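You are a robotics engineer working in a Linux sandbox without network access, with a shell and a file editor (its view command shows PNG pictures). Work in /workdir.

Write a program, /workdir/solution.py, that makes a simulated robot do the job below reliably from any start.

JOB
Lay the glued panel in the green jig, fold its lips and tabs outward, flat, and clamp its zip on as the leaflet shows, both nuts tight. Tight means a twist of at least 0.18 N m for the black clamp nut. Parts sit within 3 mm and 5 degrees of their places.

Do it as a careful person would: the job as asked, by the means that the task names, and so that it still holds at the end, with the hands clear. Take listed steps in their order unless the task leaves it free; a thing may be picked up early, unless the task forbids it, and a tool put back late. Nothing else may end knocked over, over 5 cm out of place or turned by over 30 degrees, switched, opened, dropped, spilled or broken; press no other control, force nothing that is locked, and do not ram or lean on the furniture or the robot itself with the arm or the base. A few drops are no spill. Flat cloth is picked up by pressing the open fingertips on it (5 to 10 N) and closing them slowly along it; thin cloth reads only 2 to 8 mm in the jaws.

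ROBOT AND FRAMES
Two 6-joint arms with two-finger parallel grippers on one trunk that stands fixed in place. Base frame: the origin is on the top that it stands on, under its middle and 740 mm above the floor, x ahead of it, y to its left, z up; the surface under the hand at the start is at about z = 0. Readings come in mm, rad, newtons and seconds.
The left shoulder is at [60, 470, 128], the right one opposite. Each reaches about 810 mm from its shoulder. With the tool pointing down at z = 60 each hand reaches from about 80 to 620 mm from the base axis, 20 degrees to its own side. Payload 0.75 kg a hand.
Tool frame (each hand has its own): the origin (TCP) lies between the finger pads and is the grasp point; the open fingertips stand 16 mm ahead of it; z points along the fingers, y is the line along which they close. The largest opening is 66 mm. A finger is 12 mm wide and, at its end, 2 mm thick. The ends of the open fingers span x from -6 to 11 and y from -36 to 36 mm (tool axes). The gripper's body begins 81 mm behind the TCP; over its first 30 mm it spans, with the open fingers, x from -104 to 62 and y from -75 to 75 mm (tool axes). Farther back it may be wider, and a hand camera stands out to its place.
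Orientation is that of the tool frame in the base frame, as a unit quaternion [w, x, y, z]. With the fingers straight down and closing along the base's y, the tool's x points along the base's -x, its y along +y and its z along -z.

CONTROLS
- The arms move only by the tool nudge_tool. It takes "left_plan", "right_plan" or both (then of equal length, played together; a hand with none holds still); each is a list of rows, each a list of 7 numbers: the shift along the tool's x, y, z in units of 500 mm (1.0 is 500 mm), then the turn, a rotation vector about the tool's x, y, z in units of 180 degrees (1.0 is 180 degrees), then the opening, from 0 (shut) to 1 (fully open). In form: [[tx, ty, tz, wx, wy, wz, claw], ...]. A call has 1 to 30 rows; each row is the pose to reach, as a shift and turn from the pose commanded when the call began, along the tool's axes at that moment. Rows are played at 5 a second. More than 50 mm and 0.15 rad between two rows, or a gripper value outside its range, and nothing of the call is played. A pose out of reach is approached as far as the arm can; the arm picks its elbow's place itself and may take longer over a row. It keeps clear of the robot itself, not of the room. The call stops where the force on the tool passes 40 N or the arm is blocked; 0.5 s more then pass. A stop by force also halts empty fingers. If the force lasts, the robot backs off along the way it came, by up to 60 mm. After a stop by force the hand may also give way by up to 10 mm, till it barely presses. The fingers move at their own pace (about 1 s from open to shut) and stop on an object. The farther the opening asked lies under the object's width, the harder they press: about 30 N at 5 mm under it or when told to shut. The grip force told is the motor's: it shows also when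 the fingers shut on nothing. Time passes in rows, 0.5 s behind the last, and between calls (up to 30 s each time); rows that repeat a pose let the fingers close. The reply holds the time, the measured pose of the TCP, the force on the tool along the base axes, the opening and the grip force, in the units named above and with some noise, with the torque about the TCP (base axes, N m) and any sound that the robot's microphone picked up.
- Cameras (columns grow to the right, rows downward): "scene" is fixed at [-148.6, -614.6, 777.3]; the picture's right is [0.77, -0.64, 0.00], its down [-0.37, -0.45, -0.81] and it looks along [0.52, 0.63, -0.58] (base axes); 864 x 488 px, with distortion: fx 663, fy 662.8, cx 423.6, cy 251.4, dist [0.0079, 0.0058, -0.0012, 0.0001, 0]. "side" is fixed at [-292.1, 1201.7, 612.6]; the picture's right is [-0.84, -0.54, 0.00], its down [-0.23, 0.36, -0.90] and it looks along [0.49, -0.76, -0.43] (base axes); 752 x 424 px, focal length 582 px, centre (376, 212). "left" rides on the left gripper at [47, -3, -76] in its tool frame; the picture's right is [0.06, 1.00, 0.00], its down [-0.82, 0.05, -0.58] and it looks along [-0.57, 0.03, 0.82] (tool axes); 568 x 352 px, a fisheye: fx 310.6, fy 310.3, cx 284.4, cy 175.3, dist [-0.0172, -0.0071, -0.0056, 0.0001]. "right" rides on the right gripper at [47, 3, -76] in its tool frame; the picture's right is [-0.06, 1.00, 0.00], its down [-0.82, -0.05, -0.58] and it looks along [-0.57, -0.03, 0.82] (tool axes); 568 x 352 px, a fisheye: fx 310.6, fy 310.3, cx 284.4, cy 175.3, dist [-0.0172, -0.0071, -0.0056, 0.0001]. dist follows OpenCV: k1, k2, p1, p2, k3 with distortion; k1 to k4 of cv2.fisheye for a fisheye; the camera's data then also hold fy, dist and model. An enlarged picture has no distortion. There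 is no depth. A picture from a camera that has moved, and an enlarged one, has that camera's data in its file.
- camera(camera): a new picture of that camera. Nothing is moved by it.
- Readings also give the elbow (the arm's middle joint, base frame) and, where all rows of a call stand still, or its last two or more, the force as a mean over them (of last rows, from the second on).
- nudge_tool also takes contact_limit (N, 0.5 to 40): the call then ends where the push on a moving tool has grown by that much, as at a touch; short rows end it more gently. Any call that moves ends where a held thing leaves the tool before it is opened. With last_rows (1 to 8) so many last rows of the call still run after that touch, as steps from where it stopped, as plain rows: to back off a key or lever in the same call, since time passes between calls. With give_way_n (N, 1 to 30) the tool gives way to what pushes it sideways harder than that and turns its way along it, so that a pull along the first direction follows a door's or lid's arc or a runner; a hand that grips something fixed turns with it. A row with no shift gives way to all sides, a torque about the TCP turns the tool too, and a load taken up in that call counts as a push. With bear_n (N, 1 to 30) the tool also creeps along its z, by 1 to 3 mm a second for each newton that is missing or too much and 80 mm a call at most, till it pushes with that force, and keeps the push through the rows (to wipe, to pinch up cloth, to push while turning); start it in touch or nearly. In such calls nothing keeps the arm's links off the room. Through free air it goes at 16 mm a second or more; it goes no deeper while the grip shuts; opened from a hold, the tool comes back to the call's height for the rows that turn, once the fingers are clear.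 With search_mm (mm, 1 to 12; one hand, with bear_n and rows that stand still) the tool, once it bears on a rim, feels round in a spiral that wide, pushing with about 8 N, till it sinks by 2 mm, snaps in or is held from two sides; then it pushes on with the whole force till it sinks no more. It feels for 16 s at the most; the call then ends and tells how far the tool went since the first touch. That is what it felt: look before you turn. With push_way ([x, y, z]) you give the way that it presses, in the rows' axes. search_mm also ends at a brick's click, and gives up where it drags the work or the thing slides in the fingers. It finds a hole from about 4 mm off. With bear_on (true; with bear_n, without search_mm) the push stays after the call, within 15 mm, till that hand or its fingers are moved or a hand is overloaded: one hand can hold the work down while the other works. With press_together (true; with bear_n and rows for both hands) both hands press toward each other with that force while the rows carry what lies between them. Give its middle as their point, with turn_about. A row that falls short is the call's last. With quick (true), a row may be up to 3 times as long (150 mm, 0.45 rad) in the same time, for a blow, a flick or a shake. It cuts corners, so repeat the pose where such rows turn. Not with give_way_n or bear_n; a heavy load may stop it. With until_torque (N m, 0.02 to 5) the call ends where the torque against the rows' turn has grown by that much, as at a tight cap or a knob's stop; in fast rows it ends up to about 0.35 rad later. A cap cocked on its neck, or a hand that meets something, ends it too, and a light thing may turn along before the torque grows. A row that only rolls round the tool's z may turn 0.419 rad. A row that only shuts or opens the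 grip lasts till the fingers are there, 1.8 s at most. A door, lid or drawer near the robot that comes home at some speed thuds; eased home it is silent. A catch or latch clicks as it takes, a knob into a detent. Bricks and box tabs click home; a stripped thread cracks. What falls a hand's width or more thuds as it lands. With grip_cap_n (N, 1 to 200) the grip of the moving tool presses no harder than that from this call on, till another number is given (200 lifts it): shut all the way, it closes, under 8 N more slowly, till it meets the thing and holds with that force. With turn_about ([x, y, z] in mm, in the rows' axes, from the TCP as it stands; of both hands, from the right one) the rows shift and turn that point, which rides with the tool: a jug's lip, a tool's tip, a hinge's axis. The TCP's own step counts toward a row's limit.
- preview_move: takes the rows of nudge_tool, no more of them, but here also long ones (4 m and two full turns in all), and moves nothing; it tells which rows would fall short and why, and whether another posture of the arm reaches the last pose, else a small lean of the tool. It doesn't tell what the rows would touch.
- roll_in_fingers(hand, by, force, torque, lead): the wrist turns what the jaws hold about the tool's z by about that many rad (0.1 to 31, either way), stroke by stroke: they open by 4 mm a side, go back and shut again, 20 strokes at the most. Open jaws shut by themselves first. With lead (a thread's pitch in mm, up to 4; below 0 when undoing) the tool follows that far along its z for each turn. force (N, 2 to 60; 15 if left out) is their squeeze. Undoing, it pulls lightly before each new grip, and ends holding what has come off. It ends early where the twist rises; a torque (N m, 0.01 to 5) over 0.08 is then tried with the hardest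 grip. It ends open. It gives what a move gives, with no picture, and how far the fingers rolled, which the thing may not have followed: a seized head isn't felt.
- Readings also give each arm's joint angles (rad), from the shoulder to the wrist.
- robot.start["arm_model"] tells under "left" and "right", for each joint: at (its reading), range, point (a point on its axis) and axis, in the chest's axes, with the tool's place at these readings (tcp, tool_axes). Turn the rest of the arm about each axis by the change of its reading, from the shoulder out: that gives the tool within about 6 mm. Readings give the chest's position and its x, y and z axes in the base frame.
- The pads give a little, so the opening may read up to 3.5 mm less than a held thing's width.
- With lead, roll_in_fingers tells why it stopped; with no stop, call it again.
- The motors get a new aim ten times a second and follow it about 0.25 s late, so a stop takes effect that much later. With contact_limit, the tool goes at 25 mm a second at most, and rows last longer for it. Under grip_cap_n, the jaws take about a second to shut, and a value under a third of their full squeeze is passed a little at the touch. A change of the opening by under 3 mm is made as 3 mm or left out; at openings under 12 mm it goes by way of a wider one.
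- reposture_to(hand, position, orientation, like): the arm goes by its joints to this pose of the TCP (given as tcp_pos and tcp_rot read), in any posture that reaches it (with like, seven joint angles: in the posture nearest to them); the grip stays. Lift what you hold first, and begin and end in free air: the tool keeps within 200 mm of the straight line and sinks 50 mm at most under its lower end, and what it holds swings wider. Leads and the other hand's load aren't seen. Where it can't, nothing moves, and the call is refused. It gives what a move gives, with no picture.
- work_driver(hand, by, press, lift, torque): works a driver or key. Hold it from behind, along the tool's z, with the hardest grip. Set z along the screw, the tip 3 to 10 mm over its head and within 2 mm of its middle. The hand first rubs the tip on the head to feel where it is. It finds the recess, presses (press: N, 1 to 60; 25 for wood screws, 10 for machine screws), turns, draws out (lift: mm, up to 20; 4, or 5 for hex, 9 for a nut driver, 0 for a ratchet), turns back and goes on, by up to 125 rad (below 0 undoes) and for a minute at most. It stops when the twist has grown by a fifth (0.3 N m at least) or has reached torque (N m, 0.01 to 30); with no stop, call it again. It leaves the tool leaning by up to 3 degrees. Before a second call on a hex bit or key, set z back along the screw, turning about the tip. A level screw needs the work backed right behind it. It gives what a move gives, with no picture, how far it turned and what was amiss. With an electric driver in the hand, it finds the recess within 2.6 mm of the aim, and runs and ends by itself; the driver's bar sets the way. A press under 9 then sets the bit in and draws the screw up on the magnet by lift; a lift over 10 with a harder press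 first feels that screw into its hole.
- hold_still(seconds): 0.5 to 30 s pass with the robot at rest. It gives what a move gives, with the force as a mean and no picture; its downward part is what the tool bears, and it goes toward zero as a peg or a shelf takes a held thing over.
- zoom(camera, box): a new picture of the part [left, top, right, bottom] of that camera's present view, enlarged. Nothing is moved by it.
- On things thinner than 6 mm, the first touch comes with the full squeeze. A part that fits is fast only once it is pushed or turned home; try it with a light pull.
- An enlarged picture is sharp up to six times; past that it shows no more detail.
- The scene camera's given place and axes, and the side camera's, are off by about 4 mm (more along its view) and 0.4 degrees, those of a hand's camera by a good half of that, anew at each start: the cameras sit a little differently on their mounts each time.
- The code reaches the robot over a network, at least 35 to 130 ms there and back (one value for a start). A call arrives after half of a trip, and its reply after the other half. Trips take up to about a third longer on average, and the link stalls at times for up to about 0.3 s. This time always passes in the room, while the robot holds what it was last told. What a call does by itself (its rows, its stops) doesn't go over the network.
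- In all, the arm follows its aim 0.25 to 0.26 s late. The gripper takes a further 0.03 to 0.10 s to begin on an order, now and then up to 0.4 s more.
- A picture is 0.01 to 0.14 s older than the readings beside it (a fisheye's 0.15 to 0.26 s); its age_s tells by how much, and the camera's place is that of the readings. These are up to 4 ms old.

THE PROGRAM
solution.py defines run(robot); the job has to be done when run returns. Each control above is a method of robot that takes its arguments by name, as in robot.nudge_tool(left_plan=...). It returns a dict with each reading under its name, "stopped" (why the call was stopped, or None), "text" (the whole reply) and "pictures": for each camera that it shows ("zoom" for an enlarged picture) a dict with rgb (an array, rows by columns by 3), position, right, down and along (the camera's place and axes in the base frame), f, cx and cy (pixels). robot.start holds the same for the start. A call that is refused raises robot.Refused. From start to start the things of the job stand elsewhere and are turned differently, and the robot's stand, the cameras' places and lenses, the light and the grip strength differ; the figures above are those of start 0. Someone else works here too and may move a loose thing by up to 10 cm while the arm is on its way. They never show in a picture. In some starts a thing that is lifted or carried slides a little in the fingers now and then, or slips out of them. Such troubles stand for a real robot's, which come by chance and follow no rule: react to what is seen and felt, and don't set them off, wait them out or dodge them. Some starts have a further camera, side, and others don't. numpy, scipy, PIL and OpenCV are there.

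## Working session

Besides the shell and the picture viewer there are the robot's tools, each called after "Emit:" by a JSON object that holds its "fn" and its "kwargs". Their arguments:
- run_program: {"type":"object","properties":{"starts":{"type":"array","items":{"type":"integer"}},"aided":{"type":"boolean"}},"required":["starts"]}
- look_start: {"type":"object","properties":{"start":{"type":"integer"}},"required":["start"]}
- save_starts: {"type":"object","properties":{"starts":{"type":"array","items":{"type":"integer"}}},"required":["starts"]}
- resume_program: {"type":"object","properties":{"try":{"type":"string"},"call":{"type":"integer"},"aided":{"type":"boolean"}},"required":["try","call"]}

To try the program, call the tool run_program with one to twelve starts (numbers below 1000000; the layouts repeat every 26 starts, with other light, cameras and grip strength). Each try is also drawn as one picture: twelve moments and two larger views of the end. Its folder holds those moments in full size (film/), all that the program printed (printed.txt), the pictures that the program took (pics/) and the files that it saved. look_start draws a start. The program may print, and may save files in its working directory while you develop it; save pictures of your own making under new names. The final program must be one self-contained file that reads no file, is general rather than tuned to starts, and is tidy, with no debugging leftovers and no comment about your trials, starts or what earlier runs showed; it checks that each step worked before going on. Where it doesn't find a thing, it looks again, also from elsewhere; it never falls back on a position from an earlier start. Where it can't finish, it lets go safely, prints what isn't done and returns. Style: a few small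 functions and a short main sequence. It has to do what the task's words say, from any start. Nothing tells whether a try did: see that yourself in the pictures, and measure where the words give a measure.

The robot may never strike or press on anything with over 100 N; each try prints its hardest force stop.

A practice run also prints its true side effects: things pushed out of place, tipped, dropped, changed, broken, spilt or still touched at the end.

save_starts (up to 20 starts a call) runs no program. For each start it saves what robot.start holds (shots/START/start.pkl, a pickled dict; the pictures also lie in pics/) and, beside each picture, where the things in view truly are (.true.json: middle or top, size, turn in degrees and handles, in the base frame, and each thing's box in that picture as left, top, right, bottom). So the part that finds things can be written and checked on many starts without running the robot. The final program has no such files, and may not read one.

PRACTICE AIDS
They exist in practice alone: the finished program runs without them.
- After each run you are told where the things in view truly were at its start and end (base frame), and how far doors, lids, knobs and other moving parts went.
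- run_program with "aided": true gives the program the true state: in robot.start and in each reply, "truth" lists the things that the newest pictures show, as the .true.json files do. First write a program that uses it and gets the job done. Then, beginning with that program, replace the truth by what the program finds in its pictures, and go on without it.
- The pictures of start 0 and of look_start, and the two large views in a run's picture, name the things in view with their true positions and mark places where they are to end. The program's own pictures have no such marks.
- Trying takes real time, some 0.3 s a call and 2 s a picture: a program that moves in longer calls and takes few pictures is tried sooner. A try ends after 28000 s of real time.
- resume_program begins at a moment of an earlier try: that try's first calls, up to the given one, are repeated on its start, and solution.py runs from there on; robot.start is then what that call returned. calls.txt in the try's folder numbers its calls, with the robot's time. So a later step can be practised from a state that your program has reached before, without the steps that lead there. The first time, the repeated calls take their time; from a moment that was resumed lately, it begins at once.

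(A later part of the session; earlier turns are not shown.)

View /workdir/runs/001_start0/pics/001_zoom.png

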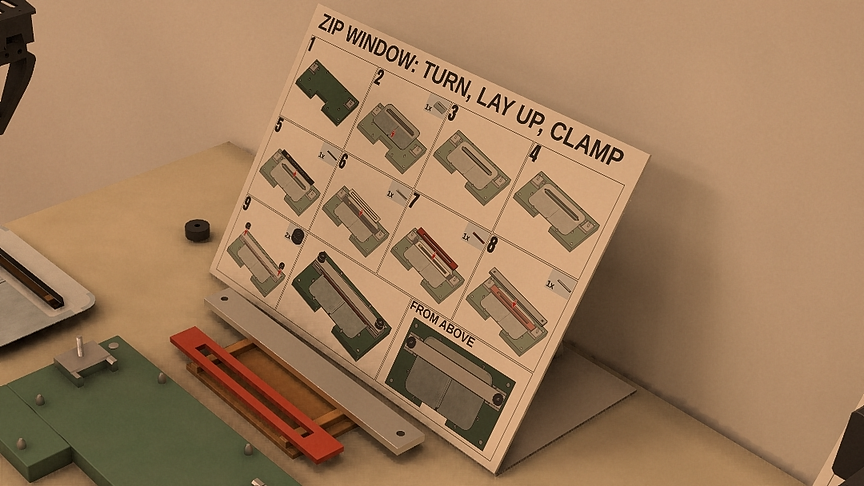

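View /workdir/runs/001_start0/pics/002_zoom.png

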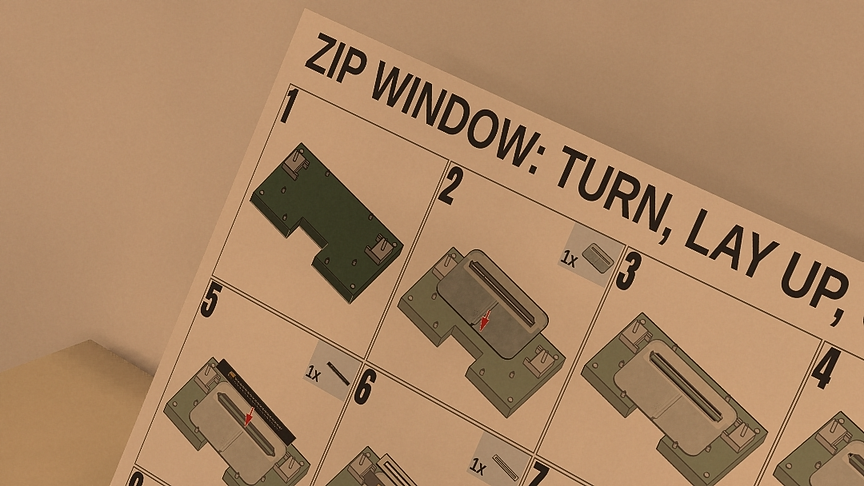

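View /workdir/runs/001_start0/pics/008_zoom.png

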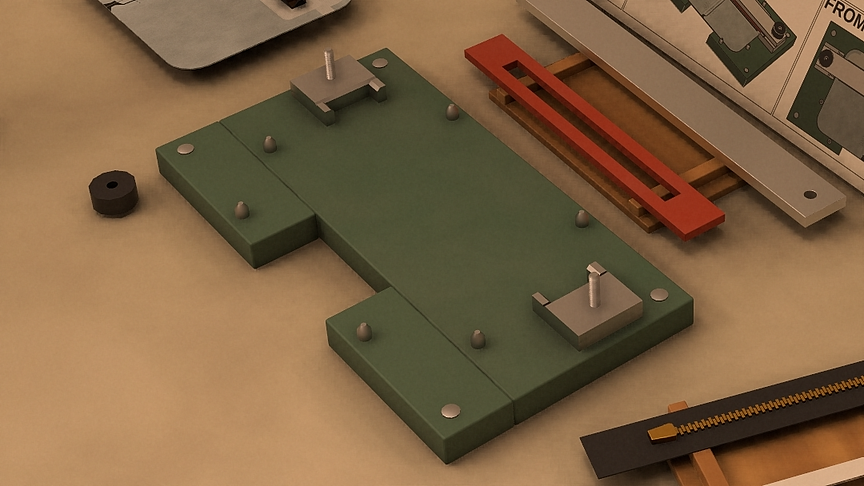

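View /workdir/runs/001_start0/pics/009_zoom.png

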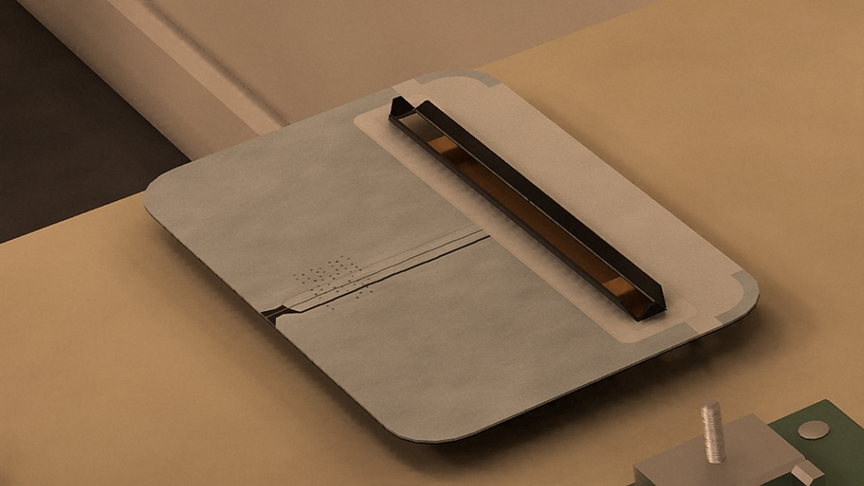

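View /workdir/runs/001_start0/pics/010_zoom.png

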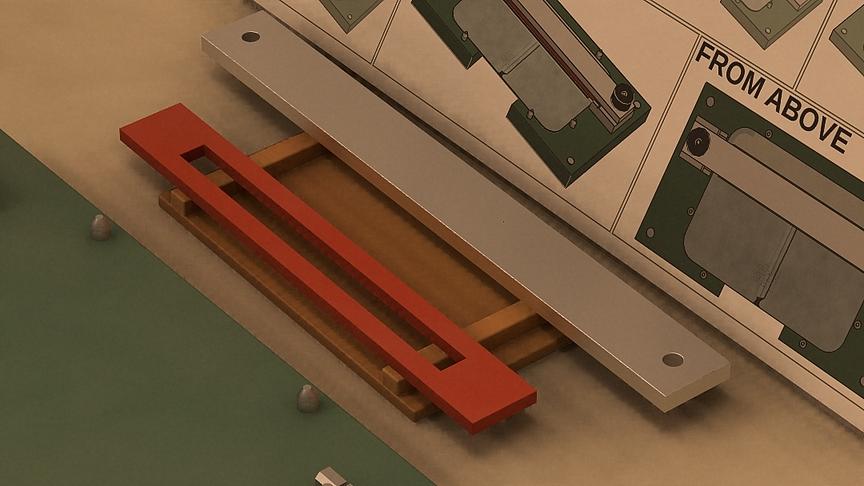

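View /workdir/runs/001_start0/pics/011_zoom.png

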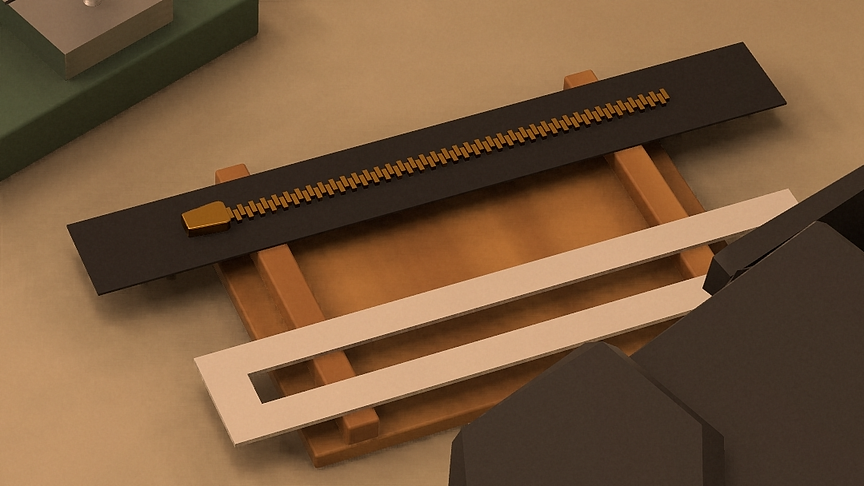

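```bash
cd /workdir; cat > dev_util.py <<'EOF'
import numpy as np, cv2, pickle, json, glob
def montage(ims, cols, scale=1.0):
    ims=[cv2.resize(i,None,fx=scale,fy=scale,interpolation=cv2.INTER_AREA if scale<1 else cv2.INTER_CUBIC) for i in ims]
    h=max(i.shape[0] for i in ims); w=max(i.shape[1] for i in ims)
    rows=(len(ims)+cols-1)//cols
    out=np.zeros((rows*h,cols*w,3),np.uint8)
    for k,i in enumerate(ims):
        out[(k//cols)*h:(k//cols)*h+i.shape[0],(k%cols)*w:(k%cols)*w+i.shape[1]]=i
    return out
EOF
mkdir -p v; python3 -c "
from dev_util import *
ims=[cv2.imread(f'shots/{i}/pics/000_scene.png') for i in range(1,13)]
cv2.imwrite('v/m1.png', montage(ims[:6],2,1.0))
cv2.imwrite('v/m2.png', montage(ims[6:],2,1.0))
for i in range(13):
    s=pickle.load(open(f'shots/{i}/start.pkl','rb'))
    print(i, s['left_tcp_pos'], s['right_tcp_pos'], s['pictures']['scene']['position'], s['pictures']['scene']['f'], list(s['pictures']), s['chest position'])
    t=json.load(open(f'shots/{i}/pics/000_scene.true.json'))
    print('   ', [(x['name'],x['centre'],x.get('yaw'),x.get('size')) for x in t['things'] if any(k in x['name'] for k in ['panel','zip','frame','pad','bar','nut','jig'])])
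    print('   ', [x['name'] for x in t['things'] if not any(k in x['name'] for k in ['panel','zip','frame','pad','bar','nut','jig'])])
"
```

```text
0 [296.9, 358.1, 281.9] [396.0, -469.9, 204.4] [-148.6 -614.6  777.3] 663.0 ['scene', 'right', 'left', 'side'] [-0.0, 0.2, 127.9]
    [('glued purse panel', [341.0, 488.0, 15.0], -89.0, [210.0, 139.0, 1.0]), ('black zip', [383.0, -82.0, 17.0], -19.0, [232.0, 30.0, 5.0]), ('white stiffener frame', [362.0, -144.0, 15.0], -19.0, [196.0, 34.0, 2.0]), ('red press pad', [438.0, 169.0, 17.0], -92.0, [232.0, 30.0, 6.0]), ('press bar', [502.0, 168.0, 18.0], -92.0, [298.0, 32.0, 8.0]), ('black clamp nut', [187.0, 311.0, 8.0], 86.0, [28.0, 28.0, 15.0]), ('black clamp nut', [575.0, 447.0, 8.0], 150.0, [28.0, 28.0, 15.0])]
    ['letter r type', 'letter m type', 'letter e type', 'letter t type', 'type board', 'leaflet', 'slotted plate', 'plate rest', 'lower window lip']
1 [365.8, 317.1, 275.3] [396.0, -469.5, 204.5] [ -14.2 -441.6  983. ] 582.3 ['scene', 'right', 'left', 'side'] [-0.1, -0.1, 127.9]
    [('glued purse panel', [335.0, 416.0, 15.0], -88.0, [210.0, 139.0, 1.0]), ('black zip', [317.0, -147.0, 17.0], 34.0, [232.0, 30.0, 5.0]), ('white stiffener frame', [354.0, -202.0, 15.0], 34.0, [196.0, 34.0, 2.0]), ('red press pad', [439.0, 149.0, 17.0], -91.0, [232.0, 30.0, 6.0]), ('press bar', [503.0, 148.0, 18.0], -91.0, [298.0, 32.0, 8.0]), ('black clamp nut', [133.0, 341.0, 8.0], 90.0, [28.0, 28.0, 15.0]), ('black clamp nut', [582.0, 373.0, 8.0], -56.0, [28.0, 28.0, 15.0])]
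    ['letter e type', 'letter r type', 'letter t type', 'letter m type', 'slotted plate', 'type board', 'plate rest', 'leaflet', 'lower window lip']
2 [289.9, 302.0, 341.8] [289.8, -10.0, 229.5] [114.6 822.7 734.3] 528.1 ['scene', 'right', 'left', 'side'] [0.0, -0.3, 128.0]
    [('glued purse panel', [298.0, 412.0, 15.0], -76.0, [210.0, 139.0, 1.0]), ('black zip', [300.0, -128.0, 17.0], -7.0, [232.0, 30.0, 5.0]), ('white stiffener frame', [292.0, -194.0, 15.0], -7.0, [196.0, 34.0, 2.0]), ('red press pad', [438.0, 115.0, 17.0], -90.0, [232.0, 30.0, 6.0]), ('press bar', [502.0, 115.0, 18.0], -90.0, [298.0, 32.0, 8.0]), ('black clamp nut', [482.0, 475.0, 8.0], 19.0, [28.0, 28.0, 15.0]), ('black clamp nut', [471.0, 389.0, 8.0], 16.0, [28.0, 28.0, 15.0]), ('zip rest', [296.0, -161.0, 7.0], -97.0, [110.0, 150.0, 14.0]), ('bar rest', [470.0, 115.0, 7.0], -90.0, [170.0, 100.0, 14.0]), ('panel rest', [298.0, 412.0, 7.0], -76.0, [140.0, 100.0, 14.0])]
    ['lower window lip', 'upper window lip', 'first end tab', 'leaflet', 'slotted plate', 'plate rest']
3 [386.4, 412.7, 261.3] [396.0, -469.6, 204.8] [ -87.7 -471.   960.4] 637.2 ['scene', 'right', 'left', 'side'] [-0.0, -0.1, 128.0]
    [('glued purse panel', [320.0, 402.0, 15.0], -91.0, [210.0, 139.0, 1.0]), ('black zip', [223.0, -78.0, 17.0], -23.0, [232.0, 30.0, 5.0]), ('white stiffener frame', [197.0, -139.0, 15.0], -23.0, [196.0, 34.0, 2.0]), ('red press pad', [428.0, 98.0, 17.0], -91.0, [232.0, 30.0, 6.0]), ('press bar', [492.0, 97.0, 18.0], -91.0, [298.0, 32.0, 8.0]), ('black clamp nut', [426.0, 416.0, 8.0], 67.0, [28.0, 28.0, 15.0]), ('black clamp nut', [444.0, 296.0, 8.0], 142.0, [28.0, 28.0, 15.0])]
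    ['letter e type', 'letter r type', 'letter t type', 'letter m type', 'slotted plate', 'type board', 'plate rest', 'upper window lip', 'lower window lip']
4 [357.4, 363.2, 299.5] [396.0, -469.3, 204.6] [ -32.  -561.6  932.3] 567.0 ['scene', 'right', 'left', 'side'] [0.0, -0.0, 128.0]
    [('glued purse panel', [232.0, 416.0, 15.0], -99.0, [210.0, 139.0, 1.0]), ('black zip', [355.0, -118.0, 17.0], -20.0, [232.0, 30.0, 5.0]), ('white stiffener frame', [332.0, -179.0, 15.0], -20.0, [196.0, 34.0, 2.0]), ('red press pad', [438.0, 115.0, 17.0], -90.0, [232.0, 30.0, 6.0]), ('press bar', [502.0, 115.0, 18.0], -90.0, [298.0, 32.0, 8.0]), ('black clamp nut', [439.0, 270.0, 8.0], 130.0, [28.0, 28.0, 15.0]), ('black clamp nut', [502.0, 337.0, 8.0], -74.0, [28.0, 28.0, 15.0])]
    ['letter e type', 'letter r type', 'letter t type', 'letter m type', 'slotted plate', 'type board', 'plate rest', 'leaflet', 'upper window lip']
5 [278.2, 313.1, 334.4] [396.0, -470.1, 205.1] [ -74.7 -582.   862.7] 604.2 ['scene', 'right', 'left', 'side'] [-0.1, 0.0, 128.0]
    [('glued purse panel', [342.0, 429.0, 15.0], -94.0, [210.0, 139.0, 1.0]), ('black zip', [313.0, -144.0, 17.0], 21.0, [232.0, 30.0, 5.0]), ('white stiffener frame', [336.0, -205.0, 15.0], 21.0, [196.0, 34.0, 2.0]), ('red press pad', [438.0, 115.0, 17.0], -90.0, [232.0, 30.0, 6.0]), ('press bar', [502.0, 115.0, 18.0], -90.0, [298.0, 32.0, 8.0]), ('black clamp nut', [460.0, 392.0, 8.0], -108.0, [28.0, 28.0, 15.0]), ('black clamp nut', [464.0, 472.0, 8.0], 59.0, [28.0, 28.0, 15.0])]
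    ['letter e type', 'letter r type', 'letter t type', 'letter m type', 'slotted plate', 'type board', 'plate rest', 'leaflet', 'lower window lip']
6 [309.3, 375.6, 320.3] [395.9, -469.8, 204.7] [-169.9 1339.9 1257.1] 663.0 ['scene', 'right', 'left', 'side'] [-0.0, 0.1, 128.0]
    [('glued purse panel', [276.0, 423.0, 15.0], -104.0, [210.0, 139.0, 1.0]), ('black zip', [324.0, -134.0, 17.0], 25.0, [232.0, 30.0, 5.0]), ('white stiffener frame', [351.0, -194.0, 15.0], 25.0, [196.0, 34.0, 2.0]), ('red press pad', [438.0, 115.0, 17.0], -90.0, [232.0, 30.0, 6.0]), ('press bar', [502.0, 115.0, 18.0], -90.0, [298.0, 32.0, 8.0]), ('black clamp nut', [444.0, 322.0, 8.0], -79.0, [28.0, 28.0, 15.0]), ('black clamp nut', [447.0, 408.0, 8.0], 74.0, [28.0, 28.0, 15.0])]
    ['letter e type', 'letter r type', 'letter t type', 'letter m type', 'slotted plate', 'type board', 'plate rest', 'leaflet', 'upper window lip']
7 [353.0, 337.2, 262.9] [290.8, -2.8, 233.2] [-185.8 -701.4  943. ] 663.0 ['scene', 'right', 'left', 'side'] [0.3, 0.0, 128.0]
    [('glued purse panel', [244.0, 433.0, 15.0], -91.0, [210.0, 139.0, 1.0]), ('black zip', [224.0, -87.0, 17.0], -9.0, [232.0, 30.0, 5.0]), ('white stiffener frame', [214.0, -152.0, 15.0], -9.0, [196.0, 34.0, 2.0]), ('red press pad', [438.0, 115.0, 17.0], -90.0, [232.0, 30.0, 6.0]), ('press bar', [502.0, 115.0, 18.0], -90.0, [298.0, 32.0, 8.0]), ('black clamp nut', [433.0, 463.0, 8.0], 174.0, [28.0, 28.0, 15.0]), ('black clamp nut', [415.0, 315.0, 8.0], -116.0, [28.0, 28.0, 15.0]), ('zip rest', [219.0, -119.0, 7.0], -99.0, [110.0, 150.0, 14.0]), ('panel rest', [244.0, 433.0, 7.0], -91.0, [140.0, 100.0, 14.0]), ('bar rest', [470.0, 115.0, 7.0], -90.0, [170.0, 100.0, 14.0])]
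    ['second end tab', 'upper window lip', 'lower window lip', 'first end tab', 'leaflet', 'slotted plate']
8 [350.7, 471.0, 302.0] [395.7, -469.7, 204.4] [ -96.  -644.8  826.9] 663.0 ['scene', 'right', 'left', 'side'] [0.2, -0.1, 128.0]
    [('glued purse panel', [287.0, 515.0, 15.0], -101.0, [210.0, 139.0, 1.0]), ('black zip', [397.0, -34.0, 17.0], -19.0, [232.0, 30.0, 5.0]), ('white stiffener frame', [375.0, -96.0, 15.0], -19.0, [196.0, 34.0, 2.0]), ('red press pad', [438.0, 215.0, 17.0], -90.0, [232.0, 30.0, 6.0]), ('press bar', [502.0, 215.0, 18.0], -90.0, [298.0, 32.0, 8.0]), ('black clamp nut', [479.0, 526.0, 8.0], 110.0, [28.0, 28.0, 15.0]), ('black clamp nut', [248.0, 236.0, 8.0], -157.0, [28.0, 28.0, 15.0])]
    ['letter m type', 'letter r type', 'type board', 'letter t type', 'letter e type', 'leaflet', 'slotted plate', 'upper window lip', 'lower window lip']
9 [289.9, 411.5, 359.7] [395.7, -469.9, 204.5] [-363.4 -527.3  786.4] 663.0 ['scene', 'right', 'left', 'side'] [-0.0, -0.1, 128.1]
    [('glued purse panel', [311.0, 412.0, 15.0], -90.0, [210.0, 139.0, 1.0]), ('black zip', [287.0, -105.0, 17.0], -15.0, [232.0, 30.0, 5.0]), ('white stiffener frame', [270.0, -169.0, 15.0], -15.0, [196.0, 34.0, 2.0]), ('red press pad', [430.0, 105.0, 17.0], -92.0, [232.0, 30.0, 6.0]), ('press bar', [494.0, 103.0, 18.0], -92.0, [298.0, 32.0, 8.0]), ('black clamp nut', [470.0, 441.0, 8.0], -74.0, [28.0, 28.0, 15.0]), ('black clamp nut', [102.0, 273.0, 8.0], 130.0, [28.0, 28.0, 15.0])]
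    ['letter e type', 'letter r type', 'letter t type', 'letter m type', 'slotted plate', 'type board', 'plate rest', 'leaflet', 'lower window lip']
10 [324.6, 477.3, 272.6] [395.7, -470.1, 204.8] [-193.7 -572.3  856.6] 625.3 ['scene', 'right', 'left', 'side'] [0.1, 0.1, 128.1]
    [('glued purse panel', [299.0, 475.0, 15.0], -82.0, [210.0, 139.0, 1.0]), ('black zip', [196.0, -60.0, 17.0], -9.0, [232.0, 30.0, 5.0]), ('white stiffener frame', [185.0, -125.0, 15.0], -9.0, [196.0, 34.0, 2.0]), ('red press pad', [376.0, 145.0, 17.0], -90.0, [232.0, 30.0, 6.0]), ('press bar', [440.0, 145.0, 18.0], -90.0, [298.0, 32.0, 8.0]), ('black clamp nut', [177.0, 357.0, 8.0], 15.0, [28.0, 28.0, 15.0]), ('black clamp nut', [497.0, 444.0, 8.0], 108.0, [28.0, 28.0, 15.0])]
    ['letter m type', 'letter t type', 'letter r type', 'leaflet', 'letter e type', 'type board', 'lower window lip', 'upper window lip', 'slotted plate']
11 [296.4, 296.0, 309.8] [395.8, -470.3, 204.7] [-191.3 1296.8 1257.4] 663.0 ['scene', 'right', 'left', 'side'] [0.2, 0.1, 128.1]
    [('glued purse panel', [269.0, 401.0, 15.0], -95.0, [210.0, 139.0, 1.0]), ('black zip', [369.0, -98.0, 17.0], -1.0, [232.0, 30.0, 5.0]), ('white stiffener frame', [367.0, -164.0, 15.0], -1.0, [196.0, 34.0, 2.0]), ('red press pad', [432.0, 113.0, 17.0], -86.0, [232.0, 30.0, 6.0]), ('press bar', [495.0, 117.0, 18.0], -86.0, [298.0, 32.0, 8.0]), ('black clamp nut', [383.0, 353.0, 8.0], -92.0, [28.0, 28.0, 15.0]), ('black clamp nut', [433.0, 264.0, 8.0], -112.0, [28.0, 28.0, 15.0])]
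    ['letter e type', 'letter r type', 'letter t type', 'letter m type', 'slotted plate', 'type board', 'plate rest', 'leaflet', 'upper window lip']
12 [288.8, 303.7, 354.0] [395.6, -469.5, 204.7] [-308.5 -605.2  681. ] 663.0 ['scene', 'right', 'left', 'side'] [-0.1, -0.1, 127.8]
    [('glued purse panel', [262.0, 402.0, 15.0], -81.0, [210.0, 139.0, 1.0]), ('black zip', [270.0, -143.0, 17.0], -25.0, [232.0, 30.0, 5.0]), ('white stiffener frame', [241.0, -202.0, 15.0], -25.0, [196.0, 34.0, 2.0]), ('red press pad', [431.0, 112.0, 17.0], -89.0, [232.0, 30.0, 6.0]), ('press bar', [495.0, 114.0, 18.0], -89.0, [298.0, 32.0, 8.0]), ('black clamp nut', [432.0, 309.0, 8.0], -48.0, [28.0, 28.0, 15.0]), ('black clamp nut', [522.0, 421.0, 8.0], 77.0, [28.0, 28.0, 15.0])]
    ['letter e type', 'letter r type', 'letter t type', 'letter m type', 'type board', 'slotted plate', 'plate rest', 'leaflet', 'lower window lip']
```

View /workdir/v/m1.png

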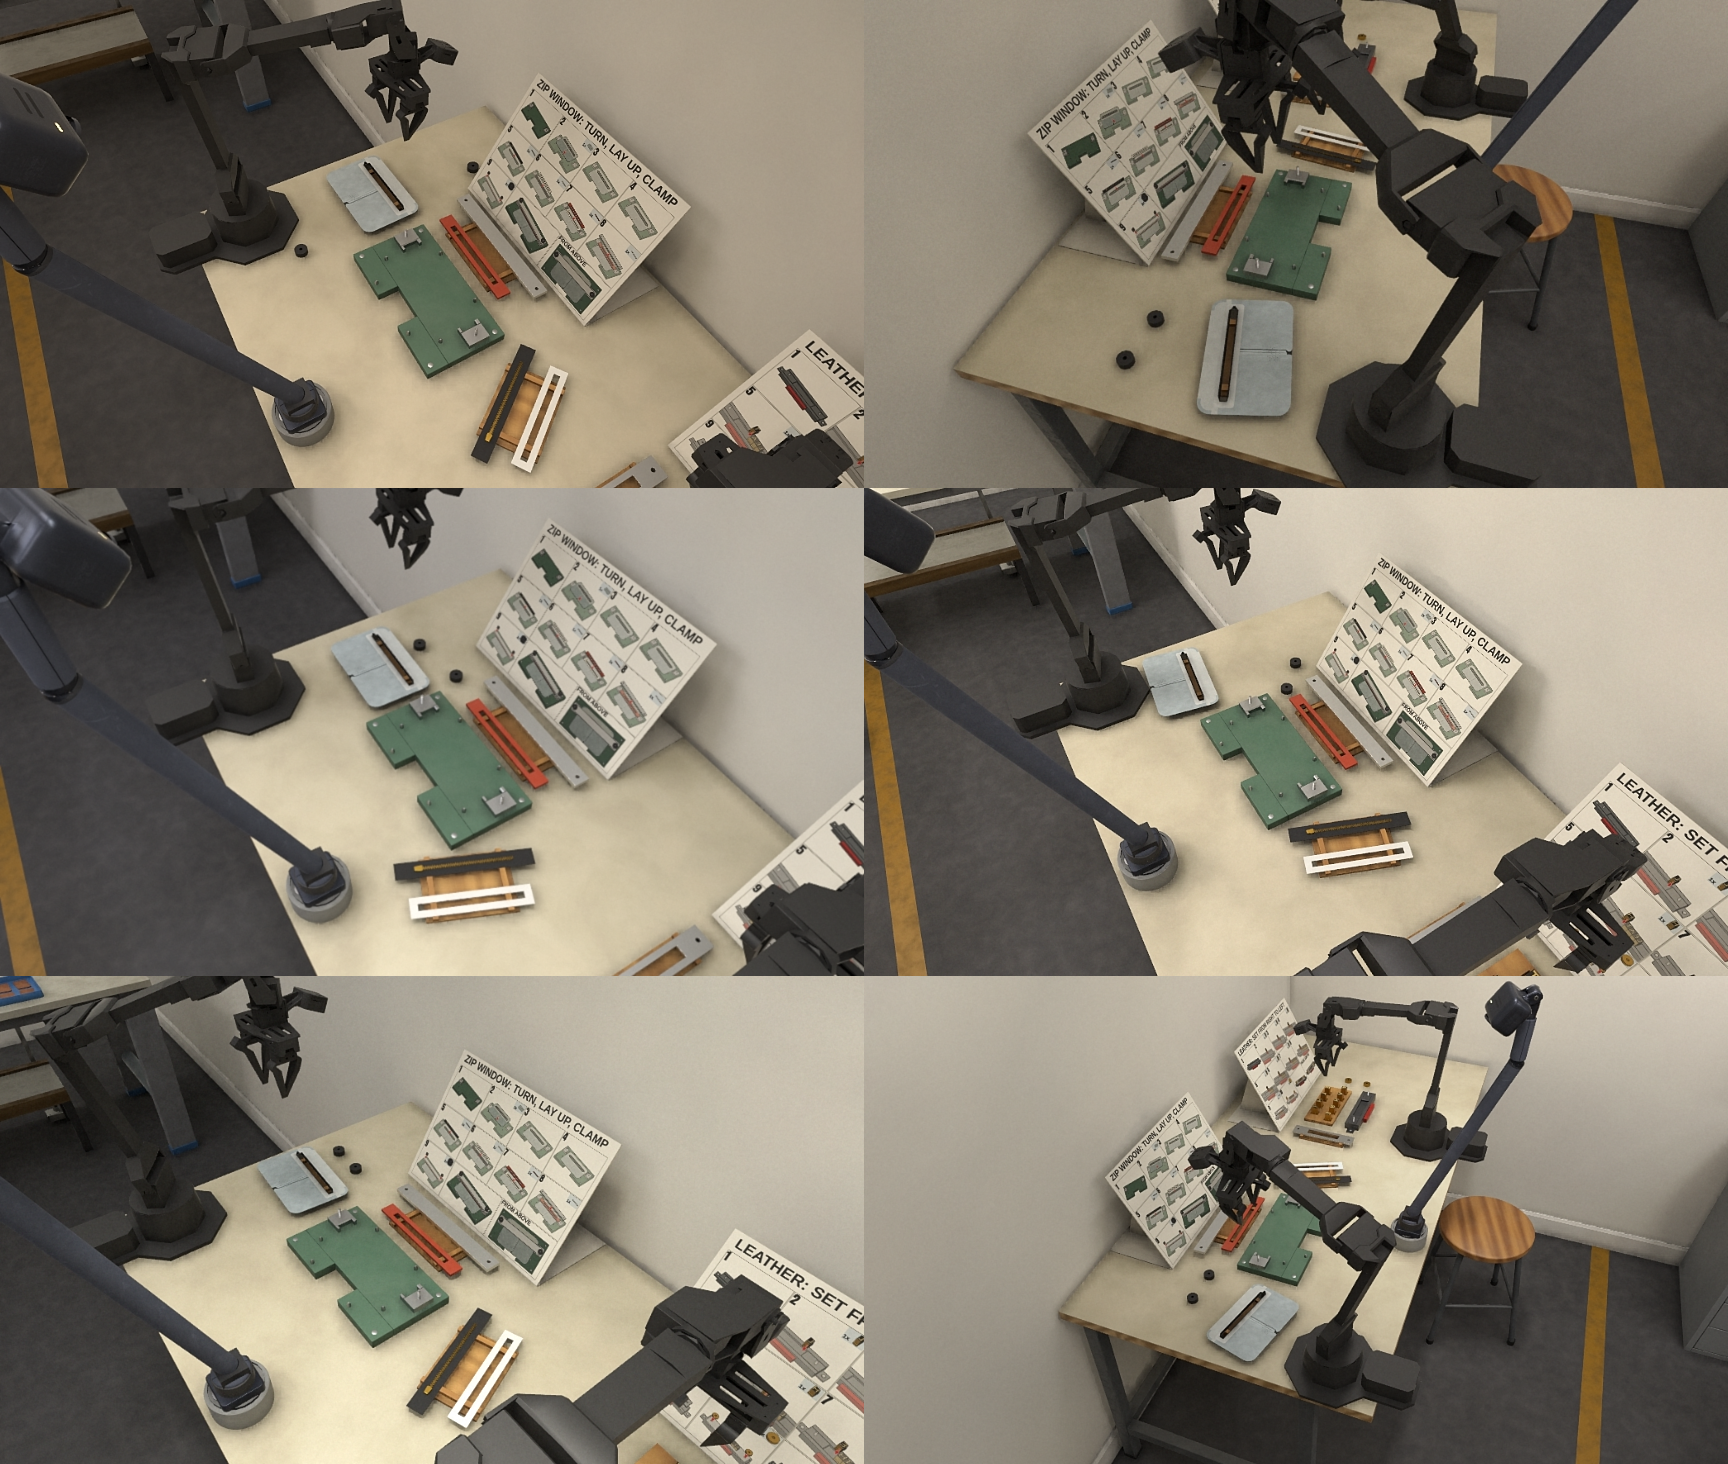

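View /workdir/v/m2.png

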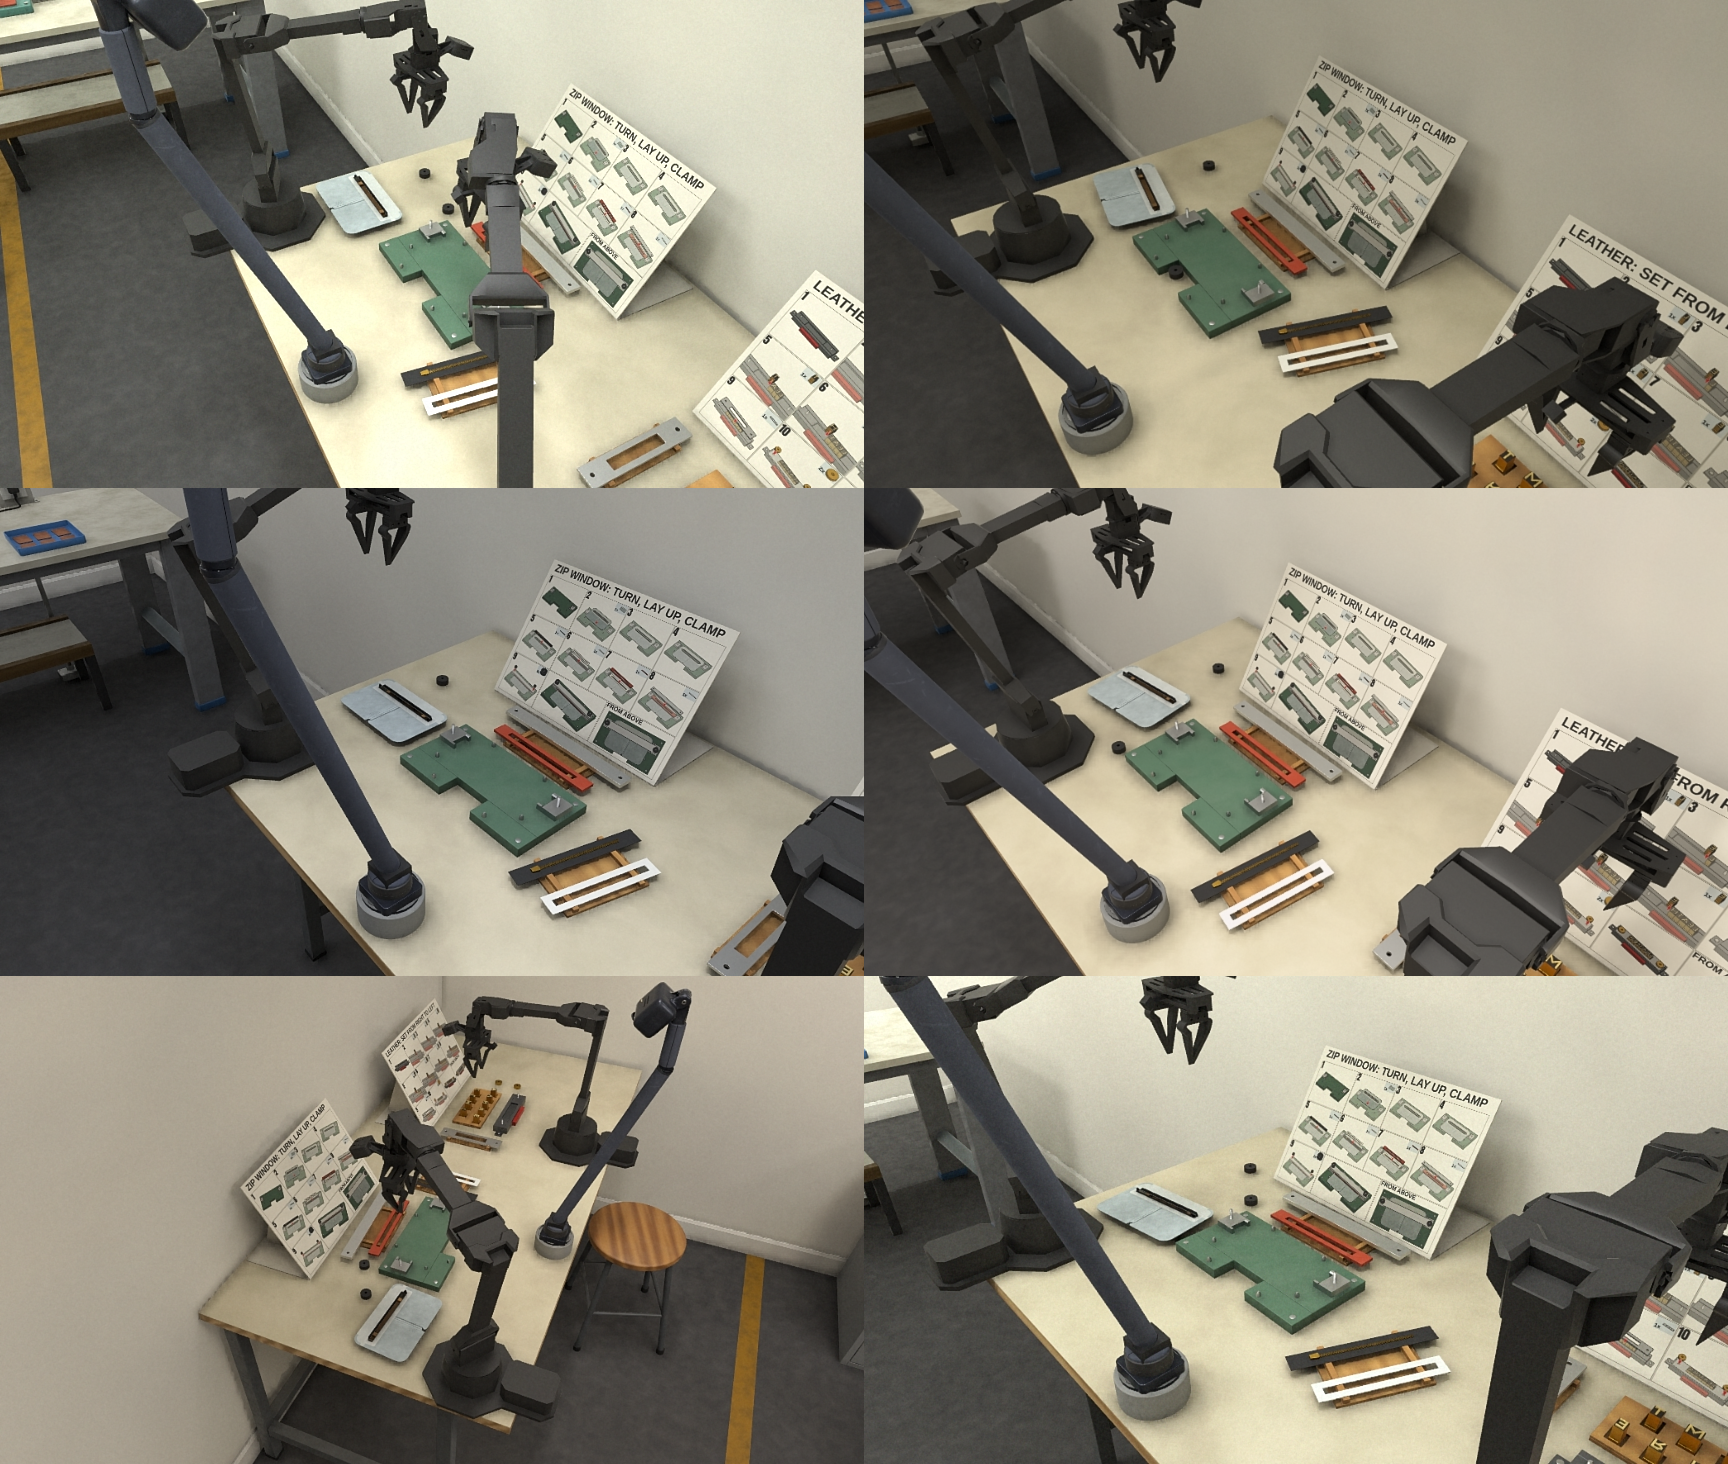

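```bash
cd /workdir; cat > solution.py <<'EOF'
import numpy as np, pickle
def run(robot):
    # leaflet corners in start 12
    tl=np.array([460,85.]);tr=np.array([632,140.]);bl=np.array([418,205.]);br=np.array([566,280.])
    for r in range(3):
        for c in range(4):
            u=(c+.5)/4; v=(r+.5)/3
            p=(tl*(1-u)+tr*u)*(1-v)+(bl*(1-u)+br*u)*v
            x=robot.zoom(camera='scene', box=[int(p[0]-40),int(p[1]-28),int(p[0]+40),int(p[1]+28)])
            print(x['text'])
EOF
```

```text
(no output)
```

Emit:
{"fn": "run_program", "kwargs": {"starts": [12]}}

```text
start 12: the program ran to its end; ended at 1 s after 12 calls; force stops 0; side effects: none; picture: runs/003_start12/film.png
truly, at the start (base frame, mm): glued purse panel middle [262.0, 402.0, 15.0], turned -81.0 degrees; black zip middle [270.0, -143.0, 17.0], turned -25.0 degrees; white stiffener frame middle [241.0, -202.0, 15.0], turned -25.0 degrees; red press pad middle [431.0, 112.0, 17.0], turned -89.0 degrees; press bar middle [495.0, 114.0, 18.0], turned -89.0 degrees; black clamp nut middle [432.0, 309.0, 8.0], turned -48.0 degrees; black clamp nut middle [522.0, 421.0, 8.0], turned 77.0 degrees; letter e type middle [388.0, -467.0, 20.0], turned -90.0 degrees; letter r type middle [388.0, -511.0, 20.0], turned 90.0 degrees; letter t type middle [442.0, -489.0, 20.0], turned -90.0 degrees; letter m type middle [442.0, -533.0, 20.0], turned -90.0 degrees; type board middle [415.0, -555.0, 5.0], turned -90.0 degrees; slotted plate middle [370.0, -365.0, 17.0], turned 0.0 degrees; plate rest middle [370.0, -365.0, 7.0], turned -90.0 degrees; leaflet middle [609.0, -555.0, 133.0], turned -90.0 degrees; lower window lip middle [285.0, 405.0, 19.0], turned to 68.0 degrees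 (shut 0.0, open 110.0)
truly, at the end (base frame, mm): glued purse panel middle [262.0, 402.0, 15.0], turned -81.0 degrees; black zip middle [270.0, -143.0, 17.0], turned -25.0 degrees; white stiffener frame middle [241.0, -202.0, 15.0], turned -25.0 degrees; red press pad middle [431.0, 112.0, 17.0], turned -89.0 degrees; press bar middle [495.0, 114.0, 18.0], turned -89.0 degrees; black clamp nut middle [432.0, 309.0, 8.0], turned -48.0 degrees; black clamp nut middle [522.0, 421.0, 8.0], turned 77.0 degrees; letter e type middle [388.0, -467.0, 20.0], turned -90.0 degrees; letter r type middle [388.0, -511.0, 20.0], turned 90.0 degrees; letter t type middle [442.0, -489.0, 20.0], turned -90.0 degrees; letter m type middle [442.0, -533.0, 20.0], turned -90.0 degrees; type board middle [415.0, -555.0, 5.0], turned -90.0 degrees; slotted plate middle [370.0, -365.0, 17.0], turned 0.0 degrees; plate rest middle [370.0, -365.0, 7.0], turned -90.0 degrees; leaflet middle [609.0, -555.0, 133.0], turned -90.0 degrees; lower window lip middle [285.0, 405.0, 19.0], turned to 68.0 degrees (shut 0.0, open 110.0)
truly, parts that move: lower window lip turns from 0 (shut) to 110 (open) degrees: 68 at the start, 68 to 68 on the way, 68 at the end
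8.70 times; it has an f, cx and cy of its own
8.70 times; it has an f, cx and cy of its own
8.69 times; it has an f, cx and cy of its own
8.68 times; it has an f, cx and cy of its own
8.69 times; it has an f, cx and cy of its own
8.68 times; it has an f, cx and cy of its own
8.68 times; it has an f, cx and cy of its own
8.68 times; it has an f, cx and cy of its own
8.69 times; it has an f, cx and cy of its own
8.69 times; it has an f, cx and cy of its own
8.69 times; it has an f, cx and cy of its own
8.69 times; it has an f, cx and cy of its own
```

```bash
cd /workdir; python3 -c "
from dev_util import *
ims=[cv2.imread(f'runs/003_start12/pics/{i:03d}_zoom.png')[:,130:734] for i in range(1,13)]
cv2.imwrite('v/m1.png', montage(ims[:6],3,1.0))
cv2.imwrite('v/m2.png', montage(ims[6:],3,1.0))
"
```

```text
(no output)
```

View /workdir/v/m1.png

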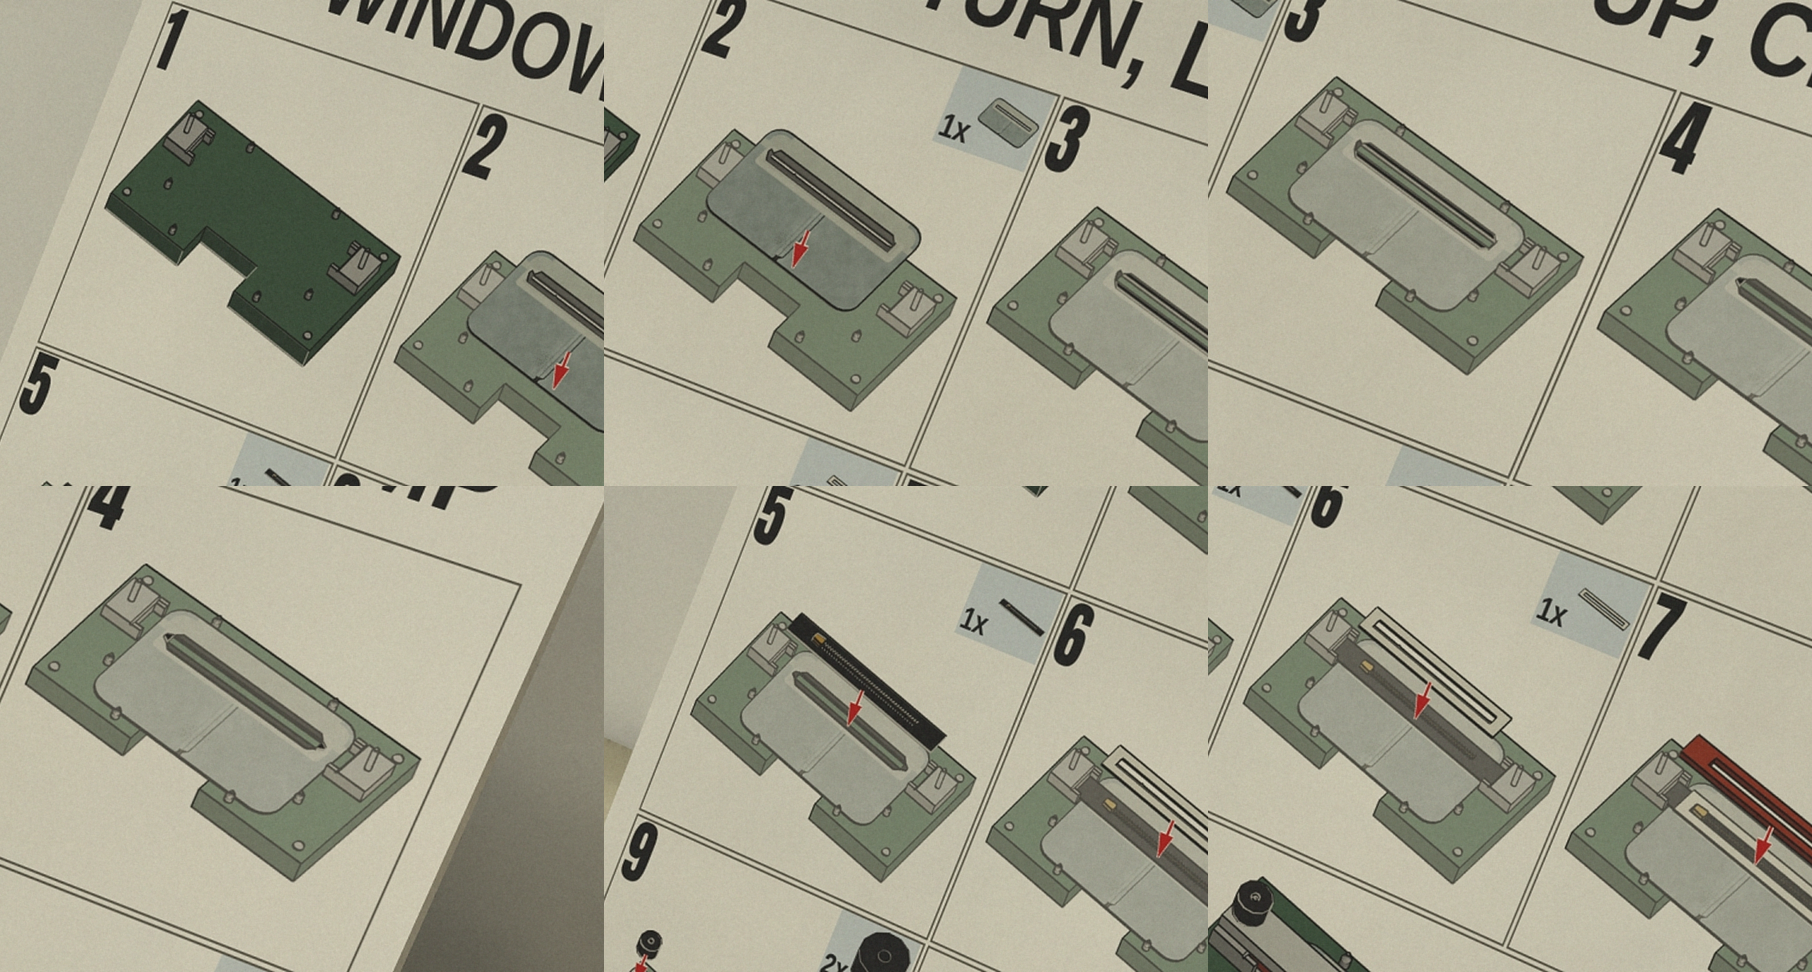

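View /workdir/v/m2.png

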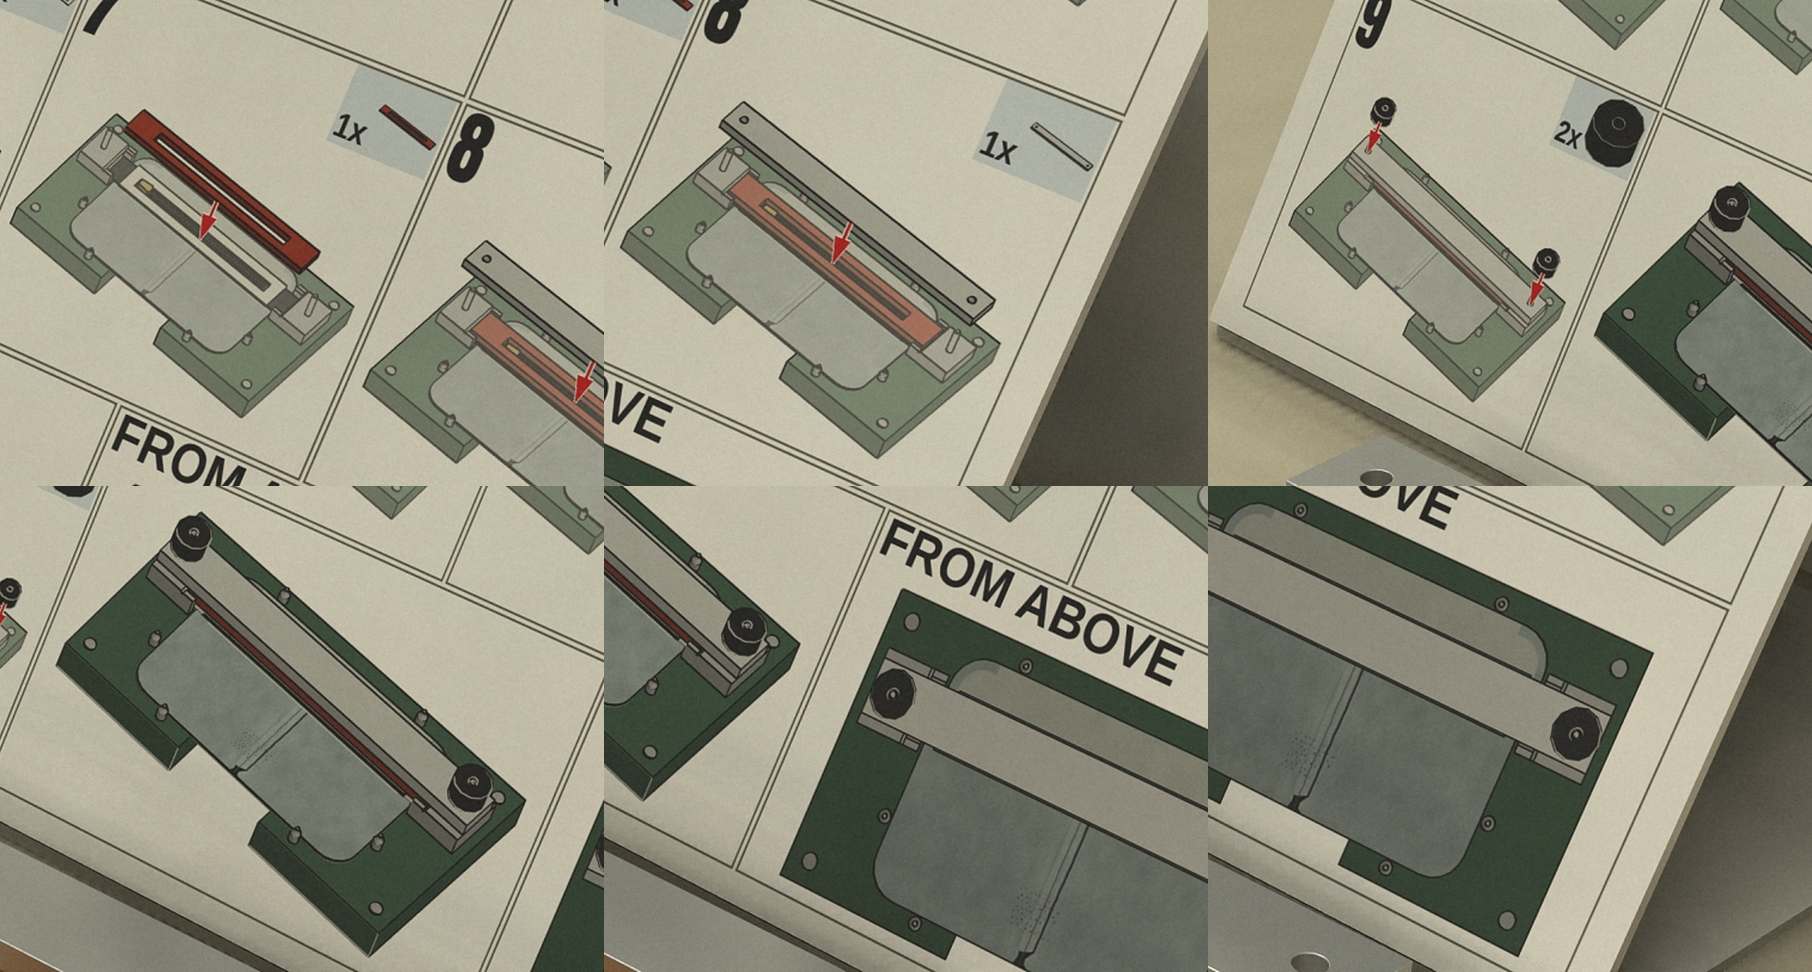

